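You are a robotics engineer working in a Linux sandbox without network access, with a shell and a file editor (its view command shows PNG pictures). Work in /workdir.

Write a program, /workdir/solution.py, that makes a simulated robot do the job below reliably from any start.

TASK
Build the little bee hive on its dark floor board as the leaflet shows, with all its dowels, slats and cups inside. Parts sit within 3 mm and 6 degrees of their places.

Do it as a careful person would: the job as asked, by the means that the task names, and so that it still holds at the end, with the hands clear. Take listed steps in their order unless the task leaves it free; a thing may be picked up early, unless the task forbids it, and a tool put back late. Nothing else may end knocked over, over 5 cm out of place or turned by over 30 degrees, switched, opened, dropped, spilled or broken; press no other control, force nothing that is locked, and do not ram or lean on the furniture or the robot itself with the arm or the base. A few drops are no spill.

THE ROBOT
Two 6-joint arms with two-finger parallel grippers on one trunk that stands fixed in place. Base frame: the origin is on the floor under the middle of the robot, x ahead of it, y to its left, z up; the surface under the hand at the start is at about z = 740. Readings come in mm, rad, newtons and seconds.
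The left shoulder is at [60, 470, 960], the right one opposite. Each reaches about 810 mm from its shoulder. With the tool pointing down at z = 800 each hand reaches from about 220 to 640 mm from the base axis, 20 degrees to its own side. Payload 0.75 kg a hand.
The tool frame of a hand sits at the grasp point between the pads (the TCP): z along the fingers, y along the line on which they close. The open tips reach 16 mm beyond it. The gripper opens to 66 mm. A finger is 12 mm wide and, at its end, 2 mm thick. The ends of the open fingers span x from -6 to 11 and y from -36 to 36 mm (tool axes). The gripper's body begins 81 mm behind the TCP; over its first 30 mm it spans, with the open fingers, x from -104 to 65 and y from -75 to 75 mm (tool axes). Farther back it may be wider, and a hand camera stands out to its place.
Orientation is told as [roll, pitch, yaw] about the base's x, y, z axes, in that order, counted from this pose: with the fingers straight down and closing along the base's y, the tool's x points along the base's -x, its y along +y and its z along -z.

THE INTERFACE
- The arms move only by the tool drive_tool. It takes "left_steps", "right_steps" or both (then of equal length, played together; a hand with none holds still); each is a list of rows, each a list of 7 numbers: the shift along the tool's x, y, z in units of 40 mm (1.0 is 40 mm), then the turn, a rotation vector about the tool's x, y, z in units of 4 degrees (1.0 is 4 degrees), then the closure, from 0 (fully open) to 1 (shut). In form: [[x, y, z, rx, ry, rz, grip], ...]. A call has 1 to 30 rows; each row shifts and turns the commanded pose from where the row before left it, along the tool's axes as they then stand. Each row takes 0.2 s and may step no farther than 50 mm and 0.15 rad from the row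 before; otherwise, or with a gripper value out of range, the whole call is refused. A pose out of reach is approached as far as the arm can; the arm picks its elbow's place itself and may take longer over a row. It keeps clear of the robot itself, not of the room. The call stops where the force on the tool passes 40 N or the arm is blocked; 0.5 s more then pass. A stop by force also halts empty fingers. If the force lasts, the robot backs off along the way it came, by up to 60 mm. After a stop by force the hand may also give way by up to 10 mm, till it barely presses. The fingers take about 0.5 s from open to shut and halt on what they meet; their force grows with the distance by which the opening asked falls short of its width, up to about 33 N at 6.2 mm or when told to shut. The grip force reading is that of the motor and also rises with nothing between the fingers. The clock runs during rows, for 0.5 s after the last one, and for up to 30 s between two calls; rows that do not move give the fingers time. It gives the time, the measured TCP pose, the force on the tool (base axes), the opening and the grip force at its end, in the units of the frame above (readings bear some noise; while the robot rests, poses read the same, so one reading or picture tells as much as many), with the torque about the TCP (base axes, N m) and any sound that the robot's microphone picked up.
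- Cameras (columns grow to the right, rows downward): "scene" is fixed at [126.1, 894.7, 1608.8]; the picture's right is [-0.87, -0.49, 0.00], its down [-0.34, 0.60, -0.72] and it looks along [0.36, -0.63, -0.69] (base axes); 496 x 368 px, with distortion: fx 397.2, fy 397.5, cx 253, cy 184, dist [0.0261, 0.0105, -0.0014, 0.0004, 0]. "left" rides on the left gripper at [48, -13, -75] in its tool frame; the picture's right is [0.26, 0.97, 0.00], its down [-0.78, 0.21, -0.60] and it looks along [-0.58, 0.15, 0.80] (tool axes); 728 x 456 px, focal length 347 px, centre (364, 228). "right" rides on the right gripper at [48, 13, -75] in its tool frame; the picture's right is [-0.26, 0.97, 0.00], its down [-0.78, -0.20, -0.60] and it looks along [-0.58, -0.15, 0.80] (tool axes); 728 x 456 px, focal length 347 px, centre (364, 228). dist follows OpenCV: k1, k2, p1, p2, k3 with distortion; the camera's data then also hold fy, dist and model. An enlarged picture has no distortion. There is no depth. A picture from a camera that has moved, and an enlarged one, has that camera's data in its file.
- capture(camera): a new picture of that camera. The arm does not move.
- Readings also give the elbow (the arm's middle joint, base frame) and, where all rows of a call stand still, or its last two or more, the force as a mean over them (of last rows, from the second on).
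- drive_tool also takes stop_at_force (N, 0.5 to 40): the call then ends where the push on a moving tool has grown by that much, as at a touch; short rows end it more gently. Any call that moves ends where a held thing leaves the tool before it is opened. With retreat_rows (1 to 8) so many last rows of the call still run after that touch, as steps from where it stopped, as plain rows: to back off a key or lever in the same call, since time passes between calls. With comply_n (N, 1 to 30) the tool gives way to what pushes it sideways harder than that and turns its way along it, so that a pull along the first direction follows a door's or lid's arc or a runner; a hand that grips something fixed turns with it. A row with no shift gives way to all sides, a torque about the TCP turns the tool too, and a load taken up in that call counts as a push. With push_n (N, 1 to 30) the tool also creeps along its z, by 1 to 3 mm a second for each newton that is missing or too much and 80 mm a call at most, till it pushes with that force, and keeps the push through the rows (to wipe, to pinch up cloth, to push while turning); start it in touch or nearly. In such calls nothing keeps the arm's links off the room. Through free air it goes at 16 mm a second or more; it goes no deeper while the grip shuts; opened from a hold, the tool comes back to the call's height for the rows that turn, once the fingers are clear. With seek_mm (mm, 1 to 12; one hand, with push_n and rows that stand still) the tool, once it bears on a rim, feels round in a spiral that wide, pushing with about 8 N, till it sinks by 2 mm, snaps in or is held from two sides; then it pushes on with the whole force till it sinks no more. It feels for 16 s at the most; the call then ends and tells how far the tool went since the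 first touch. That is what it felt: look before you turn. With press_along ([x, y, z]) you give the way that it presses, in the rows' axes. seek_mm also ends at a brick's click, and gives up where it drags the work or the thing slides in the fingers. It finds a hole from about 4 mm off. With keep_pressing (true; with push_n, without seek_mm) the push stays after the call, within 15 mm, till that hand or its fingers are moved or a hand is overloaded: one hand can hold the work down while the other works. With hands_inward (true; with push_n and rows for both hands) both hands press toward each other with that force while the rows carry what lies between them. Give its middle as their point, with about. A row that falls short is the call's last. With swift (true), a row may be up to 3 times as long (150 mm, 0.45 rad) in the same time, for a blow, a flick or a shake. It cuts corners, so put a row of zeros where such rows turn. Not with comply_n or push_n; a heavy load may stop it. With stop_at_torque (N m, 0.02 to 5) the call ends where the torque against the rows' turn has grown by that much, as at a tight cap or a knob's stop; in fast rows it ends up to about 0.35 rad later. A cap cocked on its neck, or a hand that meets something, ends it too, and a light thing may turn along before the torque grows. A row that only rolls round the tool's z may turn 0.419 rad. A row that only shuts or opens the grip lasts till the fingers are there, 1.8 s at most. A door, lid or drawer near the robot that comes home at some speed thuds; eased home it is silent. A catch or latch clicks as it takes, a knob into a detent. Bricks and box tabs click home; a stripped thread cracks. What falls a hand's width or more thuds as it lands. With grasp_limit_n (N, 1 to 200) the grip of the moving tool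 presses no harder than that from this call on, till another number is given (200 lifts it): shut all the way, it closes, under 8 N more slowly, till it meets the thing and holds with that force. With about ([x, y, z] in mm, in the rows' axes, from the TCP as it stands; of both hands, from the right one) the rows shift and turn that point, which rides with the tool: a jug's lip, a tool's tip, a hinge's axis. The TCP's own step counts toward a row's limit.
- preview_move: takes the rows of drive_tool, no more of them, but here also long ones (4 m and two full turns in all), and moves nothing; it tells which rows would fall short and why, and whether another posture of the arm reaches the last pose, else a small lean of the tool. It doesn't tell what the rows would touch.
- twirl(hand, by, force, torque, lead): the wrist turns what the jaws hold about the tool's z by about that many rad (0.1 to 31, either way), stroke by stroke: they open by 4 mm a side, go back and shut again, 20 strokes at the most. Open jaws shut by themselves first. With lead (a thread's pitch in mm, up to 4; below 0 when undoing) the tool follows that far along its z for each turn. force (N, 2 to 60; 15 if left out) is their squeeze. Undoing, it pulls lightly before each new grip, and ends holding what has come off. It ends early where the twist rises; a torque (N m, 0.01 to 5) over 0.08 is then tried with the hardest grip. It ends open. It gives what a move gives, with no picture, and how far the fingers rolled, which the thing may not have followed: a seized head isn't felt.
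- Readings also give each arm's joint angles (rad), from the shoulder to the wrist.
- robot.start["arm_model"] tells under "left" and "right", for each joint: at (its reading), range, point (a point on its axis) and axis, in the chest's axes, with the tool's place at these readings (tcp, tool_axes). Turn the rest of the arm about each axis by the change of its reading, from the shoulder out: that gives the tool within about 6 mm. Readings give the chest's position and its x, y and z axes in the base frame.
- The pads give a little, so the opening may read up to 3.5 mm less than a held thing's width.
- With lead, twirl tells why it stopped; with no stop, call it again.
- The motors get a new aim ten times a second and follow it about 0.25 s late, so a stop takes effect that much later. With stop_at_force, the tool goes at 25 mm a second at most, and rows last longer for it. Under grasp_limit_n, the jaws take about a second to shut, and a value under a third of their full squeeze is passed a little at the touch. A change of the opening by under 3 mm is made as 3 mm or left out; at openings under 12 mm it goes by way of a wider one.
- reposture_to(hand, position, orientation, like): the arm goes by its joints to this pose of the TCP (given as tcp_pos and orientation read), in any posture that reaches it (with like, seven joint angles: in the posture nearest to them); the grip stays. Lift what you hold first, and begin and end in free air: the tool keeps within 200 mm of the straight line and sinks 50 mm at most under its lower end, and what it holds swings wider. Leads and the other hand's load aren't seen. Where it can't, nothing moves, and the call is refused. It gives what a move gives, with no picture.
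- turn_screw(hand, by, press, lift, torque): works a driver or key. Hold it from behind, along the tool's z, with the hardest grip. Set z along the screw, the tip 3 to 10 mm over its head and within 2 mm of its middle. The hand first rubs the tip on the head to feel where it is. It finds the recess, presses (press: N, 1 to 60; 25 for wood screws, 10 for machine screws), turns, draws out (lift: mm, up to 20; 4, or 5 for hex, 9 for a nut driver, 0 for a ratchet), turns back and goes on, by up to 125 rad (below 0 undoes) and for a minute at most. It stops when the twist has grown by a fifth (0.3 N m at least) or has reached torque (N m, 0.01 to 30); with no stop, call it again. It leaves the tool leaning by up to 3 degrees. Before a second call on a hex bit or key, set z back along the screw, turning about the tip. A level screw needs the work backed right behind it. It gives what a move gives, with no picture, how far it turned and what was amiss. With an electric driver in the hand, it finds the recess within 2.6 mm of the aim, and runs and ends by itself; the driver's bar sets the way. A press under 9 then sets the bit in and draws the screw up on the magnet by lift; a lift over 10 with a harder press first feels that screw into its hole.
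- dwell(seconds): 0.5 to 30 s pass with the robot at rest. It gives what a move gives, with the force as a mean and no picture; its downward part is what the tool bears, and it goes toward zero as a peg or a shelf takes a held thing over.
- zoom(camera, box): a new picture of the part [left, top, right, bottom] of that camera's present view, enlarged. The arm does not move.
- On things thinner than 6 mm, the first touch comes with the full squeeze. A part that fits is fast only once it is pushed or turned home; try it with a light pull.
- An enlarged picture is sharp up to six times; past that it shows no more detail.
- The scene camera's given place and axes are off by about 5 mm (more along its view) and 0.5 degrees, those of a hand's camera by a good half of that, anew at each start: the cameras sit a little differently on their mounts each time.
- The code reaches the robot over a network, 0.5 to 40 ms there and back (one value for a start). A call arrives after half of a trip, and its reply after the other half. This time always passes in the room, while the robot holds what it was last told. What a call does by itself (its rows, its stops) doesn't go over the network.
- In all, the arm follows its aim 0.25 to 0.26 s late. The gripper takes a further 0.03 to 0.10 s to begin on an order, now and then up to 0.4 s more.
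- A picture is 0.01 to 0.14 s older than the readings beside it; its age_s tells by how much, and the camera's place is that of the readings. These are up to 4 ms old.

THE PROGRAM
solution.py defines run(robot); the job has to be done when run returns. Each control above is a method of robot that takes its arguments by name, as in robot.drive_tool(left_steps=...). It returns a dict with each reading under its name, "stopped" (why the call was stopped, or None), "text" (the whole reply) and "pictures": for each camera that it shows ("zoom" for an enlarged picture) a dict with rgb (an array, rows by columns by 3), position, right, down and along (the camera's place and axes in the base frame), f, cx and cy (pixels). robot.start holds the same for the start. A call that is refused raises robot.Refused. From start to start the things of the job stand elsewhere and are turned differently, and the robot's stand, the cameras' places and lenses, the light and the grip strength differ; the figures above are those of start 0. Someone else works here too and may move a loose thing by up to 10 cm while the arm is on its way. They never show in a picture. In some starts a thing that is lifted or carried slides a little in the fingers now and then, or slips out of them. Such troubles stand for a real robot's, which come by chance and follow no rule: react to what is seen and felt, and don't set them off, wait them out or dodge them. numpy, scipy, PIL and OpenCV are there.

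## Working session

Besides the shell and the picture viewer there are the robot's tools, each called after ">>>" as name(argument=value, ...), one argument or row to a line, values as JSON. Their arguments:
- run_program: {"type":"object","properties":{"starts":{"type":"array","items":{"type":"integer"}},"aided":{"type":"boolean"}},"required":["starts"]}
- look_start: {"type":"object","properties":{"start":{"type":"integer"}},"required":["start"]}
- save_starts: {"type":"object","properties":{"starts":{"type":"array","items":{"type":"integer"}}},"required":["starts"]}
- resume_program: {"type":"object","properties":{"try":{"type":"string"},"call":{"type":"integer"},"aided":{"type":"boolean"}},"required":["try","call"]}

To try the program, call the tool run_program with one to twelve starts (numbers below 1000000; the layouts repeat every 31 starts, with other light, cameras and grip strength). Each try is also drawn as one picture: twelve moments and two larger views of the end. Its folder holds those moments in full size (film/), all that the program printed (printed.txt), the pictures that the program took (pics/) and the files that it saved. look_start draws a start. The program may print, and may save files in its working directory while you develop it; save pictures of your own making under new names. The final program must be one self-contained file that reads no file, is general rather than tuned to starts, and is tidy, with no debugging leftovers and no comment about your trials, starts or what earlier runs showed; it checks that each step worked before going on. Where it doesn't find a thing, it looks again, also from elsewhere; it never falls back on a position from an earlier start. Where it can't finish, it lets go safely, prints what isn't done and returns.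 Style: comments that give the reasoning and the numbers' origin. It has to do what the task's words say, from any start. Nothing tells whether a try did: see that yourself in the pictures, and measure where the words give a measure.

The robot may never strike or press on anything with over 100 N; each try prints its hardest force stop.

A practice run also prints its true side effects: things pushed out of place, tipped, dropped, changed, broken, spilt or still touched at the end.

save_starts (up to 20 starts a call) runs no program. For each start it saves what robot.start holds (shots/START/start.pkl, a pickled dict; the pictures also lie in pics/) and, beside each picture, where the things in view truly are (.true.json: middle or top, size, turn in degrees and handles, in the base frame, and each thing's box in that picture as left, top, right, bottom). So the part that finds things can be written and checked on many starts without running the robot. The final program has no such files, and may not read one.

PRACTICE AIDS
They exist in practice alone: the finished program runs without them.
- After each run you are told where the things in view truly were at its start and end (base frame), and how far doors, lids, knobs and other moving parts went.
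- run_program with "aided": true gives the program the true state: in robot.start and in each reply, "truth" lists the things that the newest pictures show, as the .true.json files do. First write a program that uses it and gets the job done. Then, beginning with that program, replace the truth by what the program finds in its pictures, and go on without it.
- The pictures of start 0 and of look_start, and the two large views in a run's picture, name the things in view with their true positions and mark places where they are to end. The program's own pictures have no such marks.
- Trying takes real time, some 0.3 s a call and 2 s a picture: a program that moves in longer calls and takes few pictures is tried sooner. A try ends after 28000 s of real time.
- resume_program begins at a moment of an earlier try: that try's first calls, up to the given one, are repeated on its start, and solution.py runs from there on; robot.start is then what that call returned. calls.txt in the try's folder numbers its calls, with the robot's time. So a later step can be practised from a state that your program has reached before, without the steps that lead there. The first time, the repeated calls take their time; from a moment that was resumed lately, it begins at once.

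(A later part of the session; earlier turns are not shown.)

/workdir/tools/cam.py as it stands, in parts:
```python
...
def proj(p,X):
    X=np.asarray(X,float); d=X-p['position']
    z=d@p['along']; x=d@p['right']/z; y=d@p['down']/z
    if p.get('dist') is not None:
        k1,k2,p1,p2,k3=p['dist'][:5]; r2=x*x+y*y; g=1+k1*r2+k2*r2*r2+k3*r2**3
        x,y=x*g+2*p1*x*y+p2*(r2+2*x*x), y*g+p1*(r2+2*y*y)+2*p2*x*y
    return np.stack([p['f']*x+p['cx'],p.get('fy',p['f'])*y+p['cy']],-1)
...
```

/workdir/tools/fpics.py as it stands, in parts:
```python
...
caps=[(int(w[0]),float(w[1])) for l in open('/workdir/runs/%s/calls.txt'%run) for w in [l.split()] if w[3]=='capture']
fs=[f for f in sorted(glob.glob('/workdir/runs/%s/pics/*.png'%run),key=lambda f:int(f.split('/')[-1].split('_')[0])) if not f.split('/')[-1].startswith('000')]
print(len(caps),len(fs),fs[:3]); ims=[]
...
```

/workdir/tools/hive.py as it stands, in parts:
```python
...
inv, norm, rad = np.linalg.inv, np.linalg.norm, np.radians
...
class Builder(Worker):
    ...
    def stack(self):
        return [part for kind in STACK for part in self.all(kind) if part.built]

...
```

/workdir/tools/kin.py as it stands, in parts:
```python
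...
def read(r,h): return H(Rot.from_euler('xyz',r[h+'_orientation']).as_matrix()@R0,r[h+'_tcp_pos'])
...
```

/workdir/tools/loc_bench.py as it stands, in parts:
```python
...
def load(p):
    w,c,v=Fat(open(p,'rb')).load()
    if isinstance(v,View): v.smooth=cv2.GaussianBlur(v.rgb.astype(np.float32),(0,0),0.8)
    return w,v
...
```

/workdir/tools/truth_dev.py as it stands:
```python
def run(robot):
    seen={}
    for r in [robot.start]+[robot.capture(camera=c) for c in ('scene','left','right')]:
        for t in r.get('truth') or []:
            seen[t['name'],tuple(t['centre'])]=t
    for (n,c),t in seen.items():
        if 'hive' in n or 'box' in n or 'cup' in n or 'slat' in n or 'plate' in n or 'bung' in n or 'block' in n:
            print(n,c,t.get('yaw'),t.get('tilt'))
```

```bash
cd /workdir && cat > tools/inside.py <<'E'
"""the program's own last looks into the open nest box and honey box: inside.py RUN x y ..."""
import sys,glob,json,cv2,numpy as np
rows=[]
for spec in sys.argv[2:]:
    run,x,y=spec.split(','); x,y=float(x),float(y)
    fs=[f for f in sorted(glob.glob('/workdir/runs/%s/pics/*.png'%run),key=lambda f:int(f.split('/')[-1].split('_')[0])) if not f.split('/')[-1].startswith('000')]
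    hits=[]
    for k,f in enumerate(fs):
        c=json.load(open(f[:-4]+'.json')); P=np.array(c['position']); R=np.array([c['right'],c['down'],c['along']])
        best=None
        for z in (755,810,840):
            v=R@(np.array([x,y,z])-P)
            if 295<np.linalg.norm(v)<375 and v[2]>0 and abs(v[0]/v[2])<.16 and -.6<v[1]/v[2]<0: best=(k,f,c,P,R)
        if best and k>33: hits.append(best)
    groups=[]
    for h in hits:
        if groups and h[0]-groups[-1][-1][0]<=5: groups[-1].append(h)
        else: groups.append([h])
    groups=[g for g in groups if len(g)>=3]
    print(run,[(g[0][0],g[-1][0]) for g in groups],len(fs))
    ims=[]
    for g,z in zip(groups[:2],(830,905)):
        k,f,c,P,R=max(g[-4:],key=lambda h:(h[3][2]-z)/np.linalg.norm(h[3]-[x,y,z]))
        u,v=np.meshgrid(np.arange(250),np.arange(250)); W=np.stack([x+(125-v)*.9,y+(125-u)*.9,z+0*u],-1)
        C=(W-P)@R.T; uv=(C[...,:2]/C[...,2:]*c['f']+[c['cx'],c['cy']]).astype(np.float32)
        im=cv2.remap(cv2.imread(f),uv,None,cv2.INTER_CUBIC); cv2.putText(im,run[-3:],(3,14),0,.5,(0,255,255),1,cv2.LINE_AA); ims.append(im)
    rows+=ims+[np.zeros((250,250,3),np.uint8)]*(2-len(ims))
rows+=[rows[0]*0]*(-len(rows)%6)
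cv2.imwrite(sys.argv[1],np.vstack([np.hstack(rows[k:k+6]) for k in range(0,len(rows),6)]))
E
python3 tools/inside.py view/inside050.png 050_start400,550,20 050_start401,500,20 050_start402,500,120 050_start403,500,120 050_start404,500,120 050_start405,500,120 050_start406,550,20 050_start407,550,-30 050_start408,500,70 050_start409,500,220 050_start410,550,70 050_start411,500,220
```

```text
050_start400 [(105, 108), (156, 171), (186, 207)] 208
050_start401 [(99, 102), (157, 172), (187, 202)] 203
050_start402 [(105, 114), (137, 139), (162, 189), (204, 225)] 226
050_start403 [(99, 108), (132, 138), (161, 182), (210, 231)] 232
050_start404 [(100, 109), (131, 133), (160, 175), (194, 203)] 204
050_start405 [(109, 118), (182, 203), (218, 233)] 234
050_start406 [(101, 104), (158, 167), (182, 191)] 192
050_start407 [(104, 107), (158, 179), (194, 215)] 216
050_start408 [(111, 120), (172, 181), (196, 217)] 218
050_start409 [(99, 108), (163, 184), (203, 212)] 213
050_start410 [(46, 52), (99, 102), (159, 180), (195, 210)] 211
050_start411 [(97, 106), (157, 172), (191, 200)] 201
```

```bash
cd /workdir && sed -i 's/if len(g)>=3\]/if len(g)>=4 and g[0][0]>80 and not 128<g[0][0]<140]/' tools/inside.py && python3 tools/inside.py view/inside050.png 050_start400,550,20 050_start401,500,20 050_start402,500,120 050_start403,500,120 050_start404,500,120 050_start405,500,120 050_start406,550,20 050_start407,550,-30 050_start408,500,70 050_start409,500,220 050_start410,550,70 050_start411,500,220 >/dev/null; ls -la view/inside050.png
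```

```text
-rw-r--r-- 1 agent agent 2557193 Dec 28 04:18 view/inside050.png
```

View /workdir/view/inside050.png

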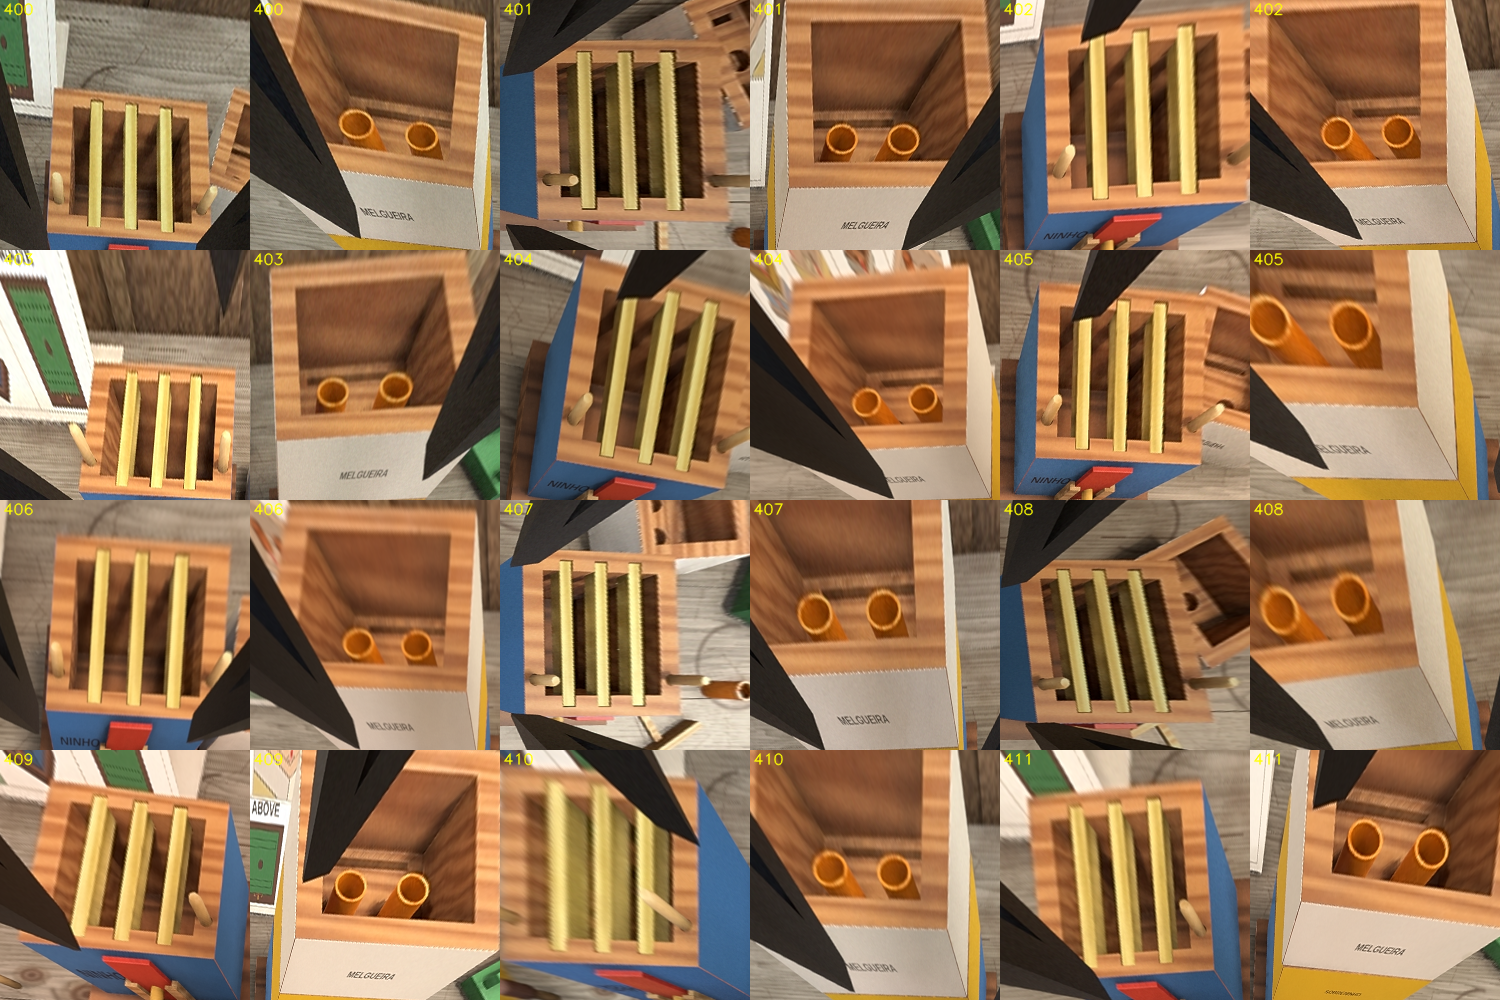

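```bash
cd /workdir && md5sum solution.py old/final050.py runs/050_start410/solution.py && tail -16 runs/050_start410/calls.txt | tr '\n' ';' && cp tools/truth_dev.py solution.py
```

```text
ce0337ccce698ff25e0961b6270562b9  solution.py
ce0337ccce698ff25e0961b6270562b9  old/final050.py
ce0337ccce698ff25e0961b6270562b9  runs/050_start410/solution.py
780 1340.6 s drive_tool;781 1342.2 s drive_tool;782 1344.3 s drive_tool;783 1344.6 s capture;784 1346.0 s drive_tool;785 1349.0 s drive_tool;786 1349.3 s capture;787 1354.5 s drive_tool;788 1355.2 s drive_tool;789 1361.5 s drive_tool;790 1361.8 s capture;791 1363.0 s drive_tool;792 1367.1 s drive_tool;793 1367.4 s capture;794 1374.2 s drive_tool;795 1375.5 s drive_tool;
```

>>> resume_program(
  try="050_start410",
  call=793,
  aided=true,
)

```text
start 410: the program ran to its end; ended at 1368 s after 3 calls; force stops 0; side effects: none; picture: runs/051_start410/film.png
truly, at the start (base frame, mm): nest box middle [635.0, 286.0, 770.0], turned 168.0 degrees; brood box middle [519.0, 530.0, 765.0], turned -149.0 degrees; honey box middle [593.0, -166.0, 762.0], turned -6.0 degrees; hive lid middle [567.0, -437.0, 759.0], turned 69.0 degrees; hive dowel middle [351.0, 323.0, 755.0], turned 85.0 degrees; hive dowel middle [345.0, 385.0, 755.0], turned -141.0 degrees; hive dowel middle [322.0, 526.0, 755.0], turned -135.0 degrees; hive dowel middle [408.0, 152.0, 755.0], turned 142.0 degrees; hive dowel middle [391.0, 53.0, 755.0], turned -104.0 degrees; hive dowel middle [503.0, 244.0, 755.0], turned 158.0 degrees; entrance plate middle [338.0, 68.0, 765.0], turned 53.0 degrees; bamboo slat middle [405.0, -79.0, 756.0], turned -90.0 degrees; bamboo slat middle [405.0, -120.0, 756.0], turned -90.0 degrees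; bamboo slat middle [405.0, -161.0, 756.0], turned -90.0 degrees; feeder cup middle [420.0, -324.0, 753.0], turned 59.0 degrees; feeder cup middle [421.0, -260.0, 753.0], turned 94.0 degrees
truly, at the end (base frame, mm): nest box middle [542.0, 70.0, 800.0], turned -91.0 degrees; brood box middle [547.0, 70.0, 855.0], turned -90.0 degrees; honey box middle [548.0, 71.0, 902.0], turned -90.0 degrees; hive lid middle [547.0, 70.0, 939.0], turned 90.0 degrees; entrance plate middle [457.0, 71.0, 799.0], turned -91.0 degrees; vent bung middle [548.0, 69.0, 941.0], turned 138.0 degrees; slat rest middle [405.0, -120.0, 746.0], turned -90.0 degrees; hive floor middle [541.0, 70.0, 755.0], turned -90.0 degrees; dowel block middle [415.0, 275.0, 749.0], turned -90.0 degrees
nest box (542.0, 70.0, 800.0) -91.0 0
brood box (547.0, 70.0, 855.0) -90.0 0
honey box (548.0, 71.0, 902.0) -90.0 0
hive lid (547.0, 70.0, 939.0) 90.0 0
hive dowel (503.0, 0.0, 881.0) -43.0 0
hive dowel (503.0, 140.0, 831.0) -15.0 1
hive dowel (502.0, 140.0, 881.0) 137.0 0
hive dowel (503.0, 0.0, 771.0) -135.0 1
hive dowel (502.0, 0.0, 831.0) -135.0 0
hive dowel (503.0, 140.0, 771.0) 75.0 0
entrance plate (457.0, 71.0, 799.0) -91.0 0
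bamboo slat (548.0, 70.0, 825.0) -91.0 0
bamboo slat (548.0, 106.0, 825.0) 89.0 0
bamboo slat (547.0, 35.0, 825.0) -91.0 0
feeder cup (536.0, 44.0, 898.0) -98.0 0
feeder cup (537.0, 97.0, 898.0) 97.0 0
vent bung (548.0, 69.0, 941.0) 138.0 0
slat rest (405.0, -120.0, 746.0) -90.0 0
hive floor (541.0, 70.0, 755.0) -90.0 0
dowel block (415.0, 275.0, 749.0) -90.0 0
```

```bash
cd /workdir && cp old/final050.py solution.py && md5sum solution.py
```

```text
ce0337ccce698ff25e0961b6270562b9  solution.py
```

```bash
cd /workdir && cat > /tmp/strip.py <<'E'
import sys,glob,cv2,numpy as np
out,cols,scale=sys.argv[1],int(sys.argv[2]),float(sys.argv[3]); ims=[]
for spec in sys.argv[4:]:
    s,a,b=spec.split(','); run='050_start'+s
    caps=[(int(w[0]),float(w[1])) for l in open('/workdir/runs/%s/calls.txt'%run) for w in [l.split()] if w[3]=='capture']
    fs=[f for f in sorted(glob.glob('/workdir/runs/%s/pics/*.png'%run),key=lambda f:int(f.split('/')[-1].split('_')[0])) if not f.split('/')[-1].startswith('000')]
    for k in range(int(a),int(b)):
        im=cv2.resize(cv2.imread(fs[k]),None,fx=scale,fy=scale,interpolation=cv2.INTER_AREA); cv2.putText(im,'%s #%d c%d %.0fs'%(s,k,*caps[k]),(3,12),0,.42,(0,255,255),1,cv2.LINE_AA); ims.append(im)
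ims+=[ims[0]*0]*(-len(ims)%cols)
cv2.imwrite(out,np.vstack([np.hstack(ims[k:k+cols]) for k in range(0,len(ims),cols)]))
E
python3 /tmp/strip.py view/a.png 8 0.27 405,118,182; python3 /tmp/strip.py view/b.png 8 0.27 405,32,109
```

```text
(no output)
```

View /workdir/view/a.png

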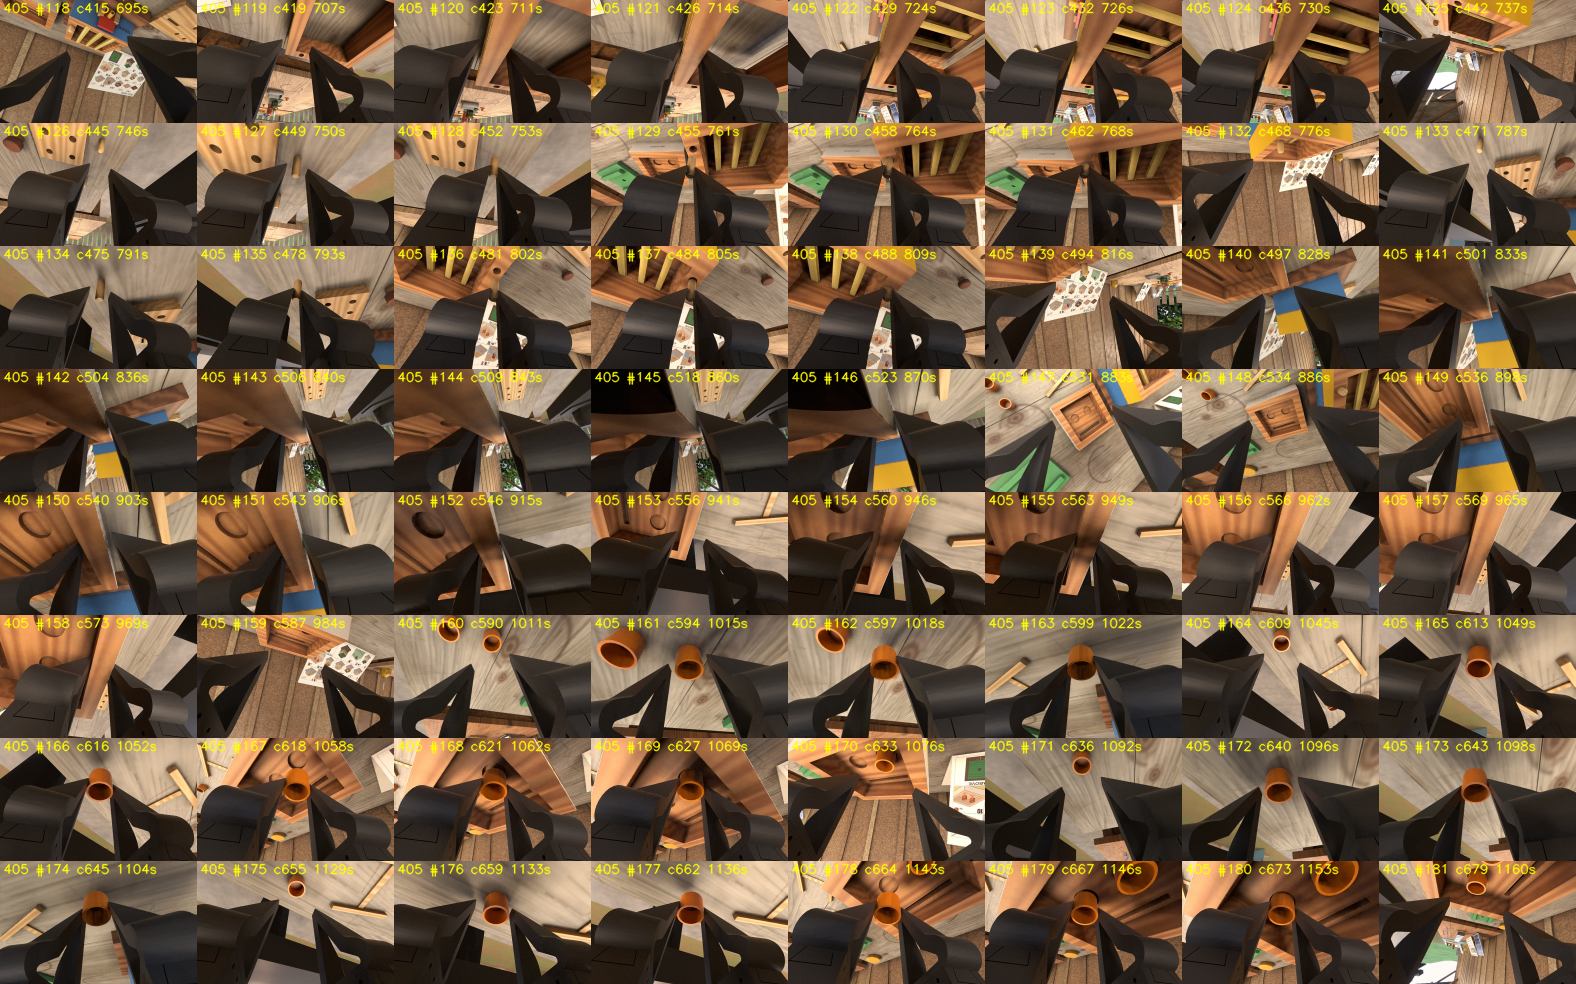

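View /workdir/view/b.png

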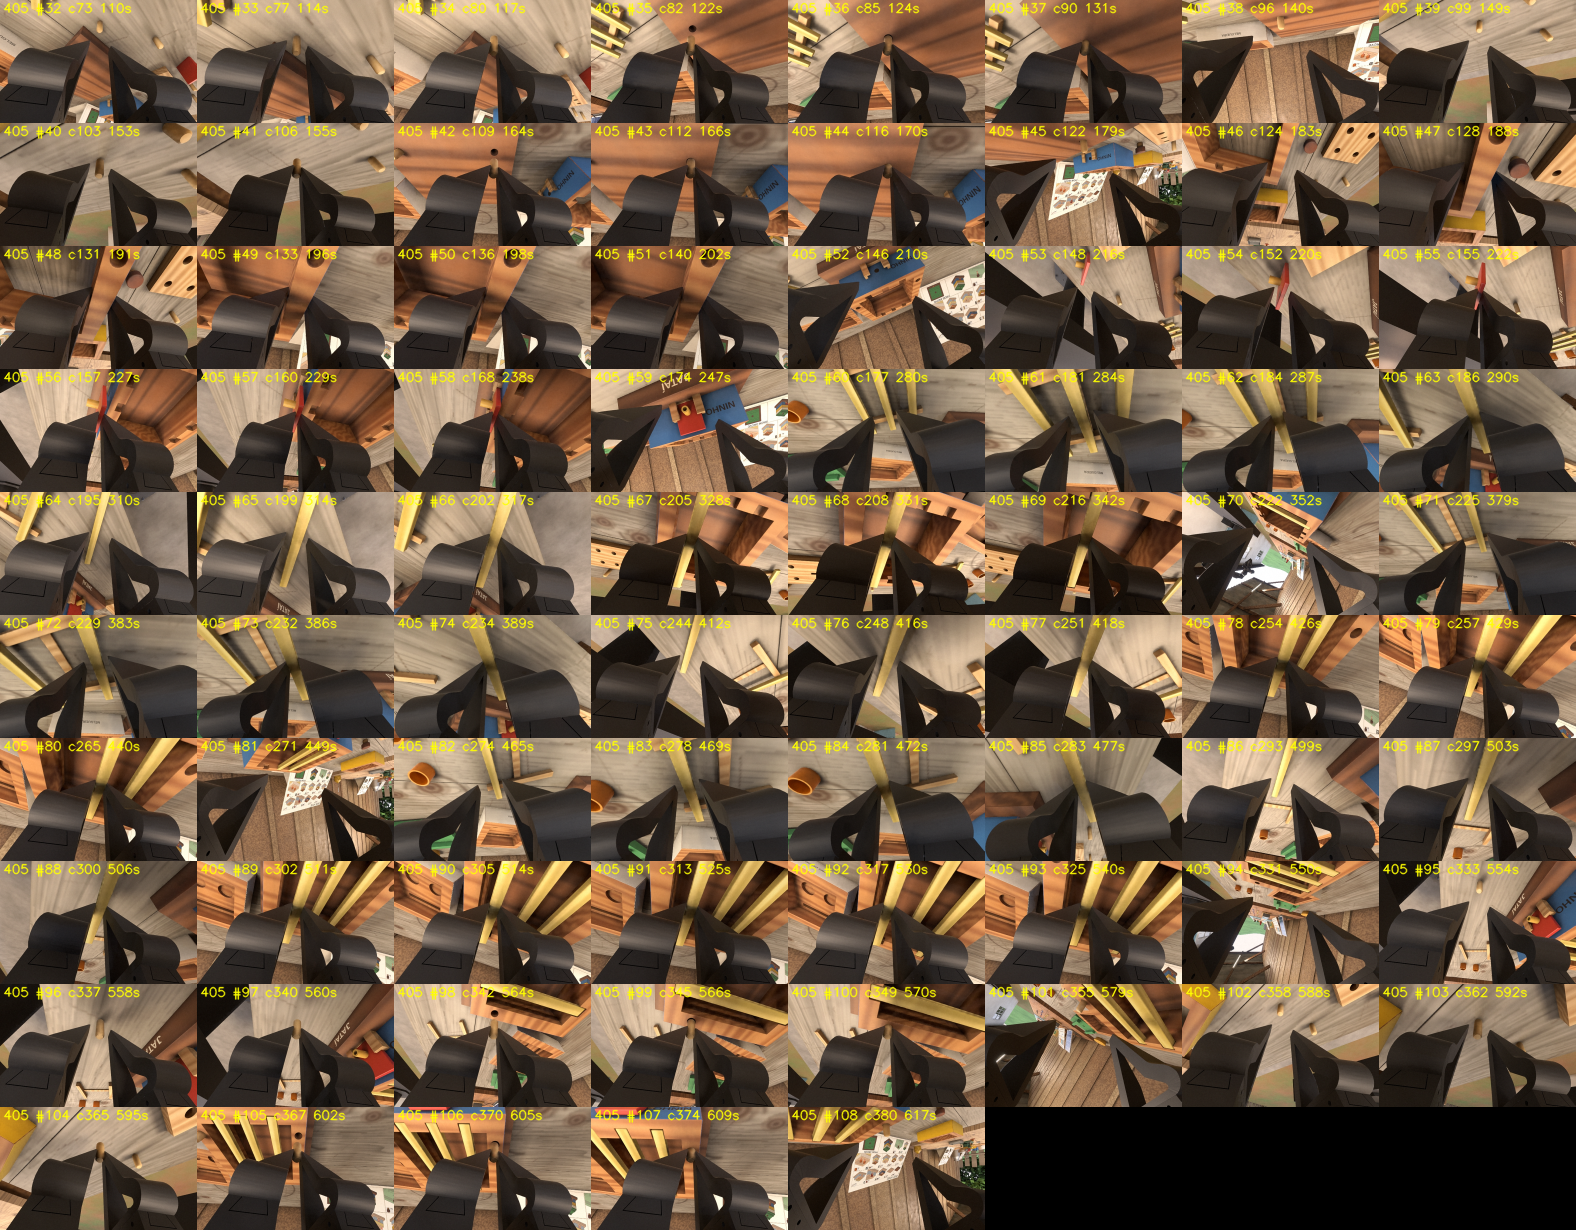

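```bash
cd /workdir && cat > /tmp/seq.py <<'E'
# per try: pictures taken from 300-360 mm with a steep view outside the stack inspections hint at a search
import glob,json,numpy as np
for s in range(400,412):
    fs=[f for f in sorted(glob.glob('/workdir/runs/050_start%d/pics/*.png'%s),key=lambda f:int(f.split('/')[-1].split('_')[0])) if not f.split('/')[-1].startswith('000')]
    o=[]
    for k,f in enumerate(fs):
        c=json.load(open(f[:-4]+'.json'))
        if k>=32 and c['position'][2]>1020 and c['along'][2]<-0.88: o.append(k)
    print(s,len(fs),o)
E
python3 /tmp/seq.py; python3 /tmp/strip.py view/a.png 8 0.27 402,134,142 403,130,146 404,128,136 410,44,60
```

```text
400 208 []
401 203 [132, 134, 135, 136]
402 226 []
403 232 [194, 195]
404 204 []
405 234 [147]
406 192 []
407 216 []
408 218 [123]
409 213 []
410 211 [136]
411 201 []
```

View /workdir/view/a.png

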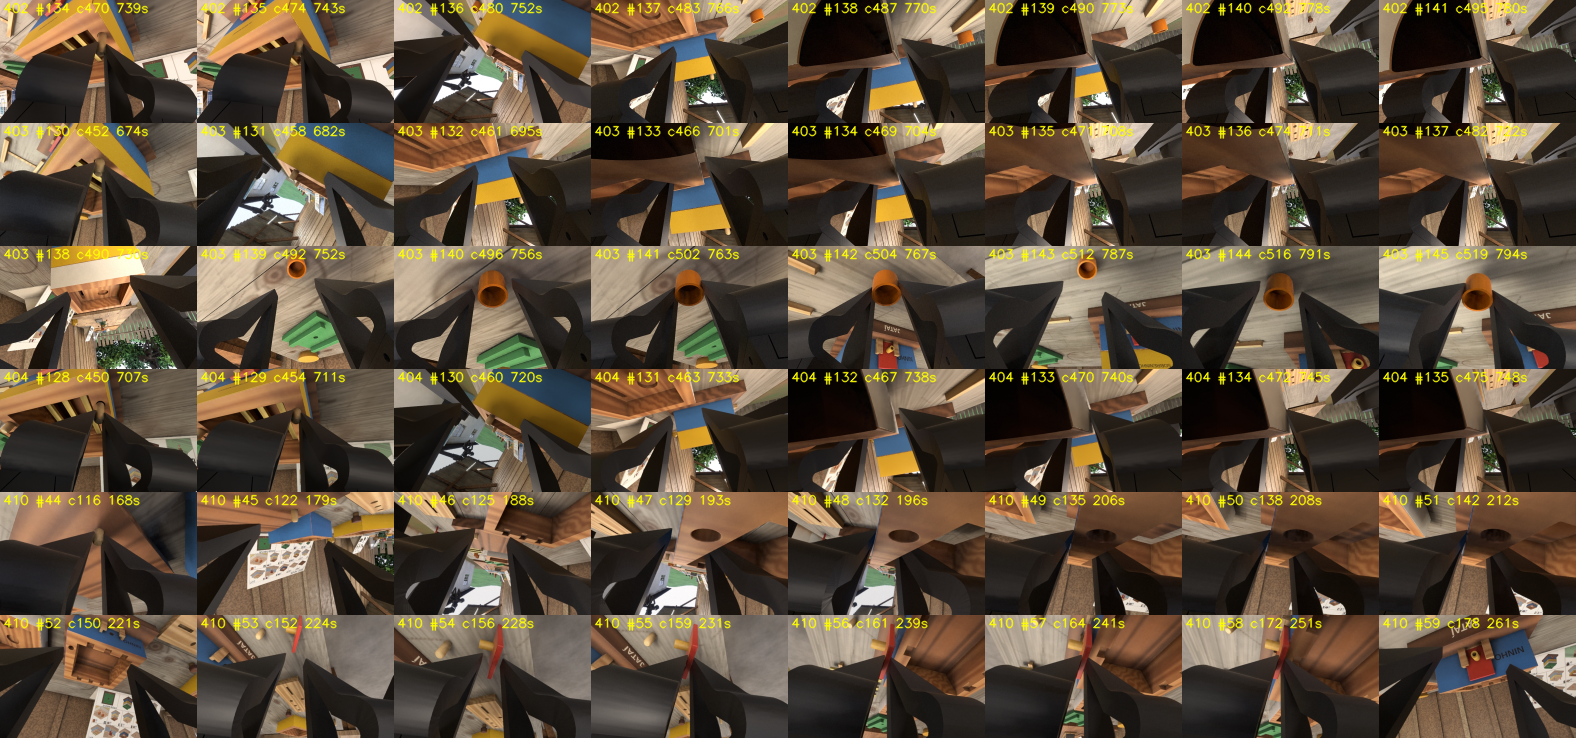

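```bash
cd /workdir && python3 /tmp/strip.py view/a.png 8 0.27 401,127,143 403,184,208 408,119,127 410,130,138
```

```text
(no output)
```

View /workdir/view/a.png

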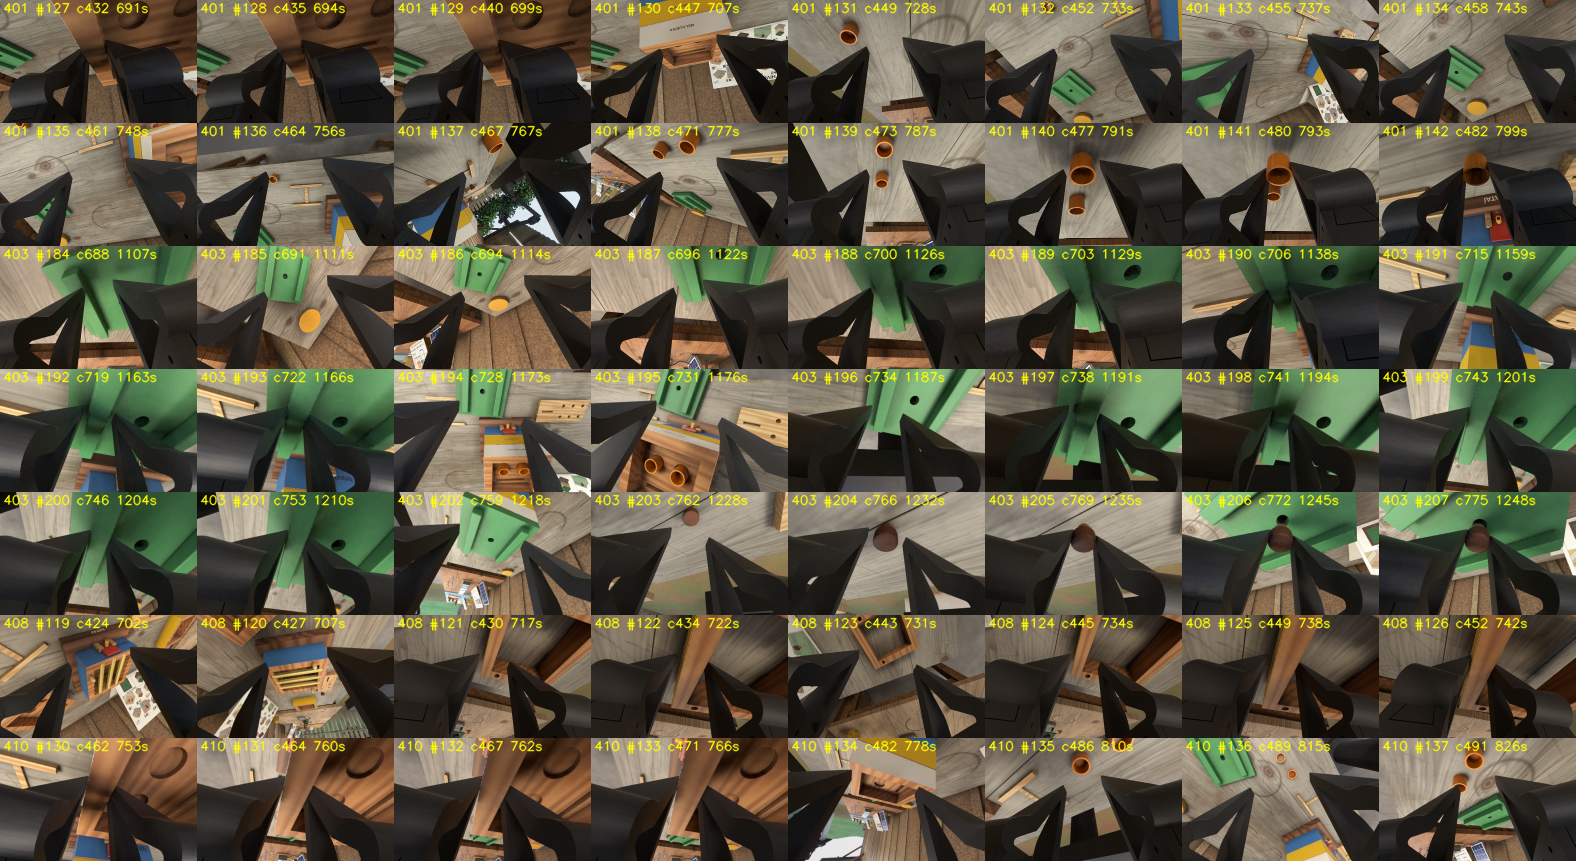

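```bash
cd /workdir && cmp solution.py runs/050_start400/solution.py && echo "identical to the tested file" && python3 -c "import ast;ast.parse(open('solution.py').read())" && cat runs/050_start4*/printed.txt | sort | uniq -c
```

```text
identical to the tested file
     12 The hive is built.
```

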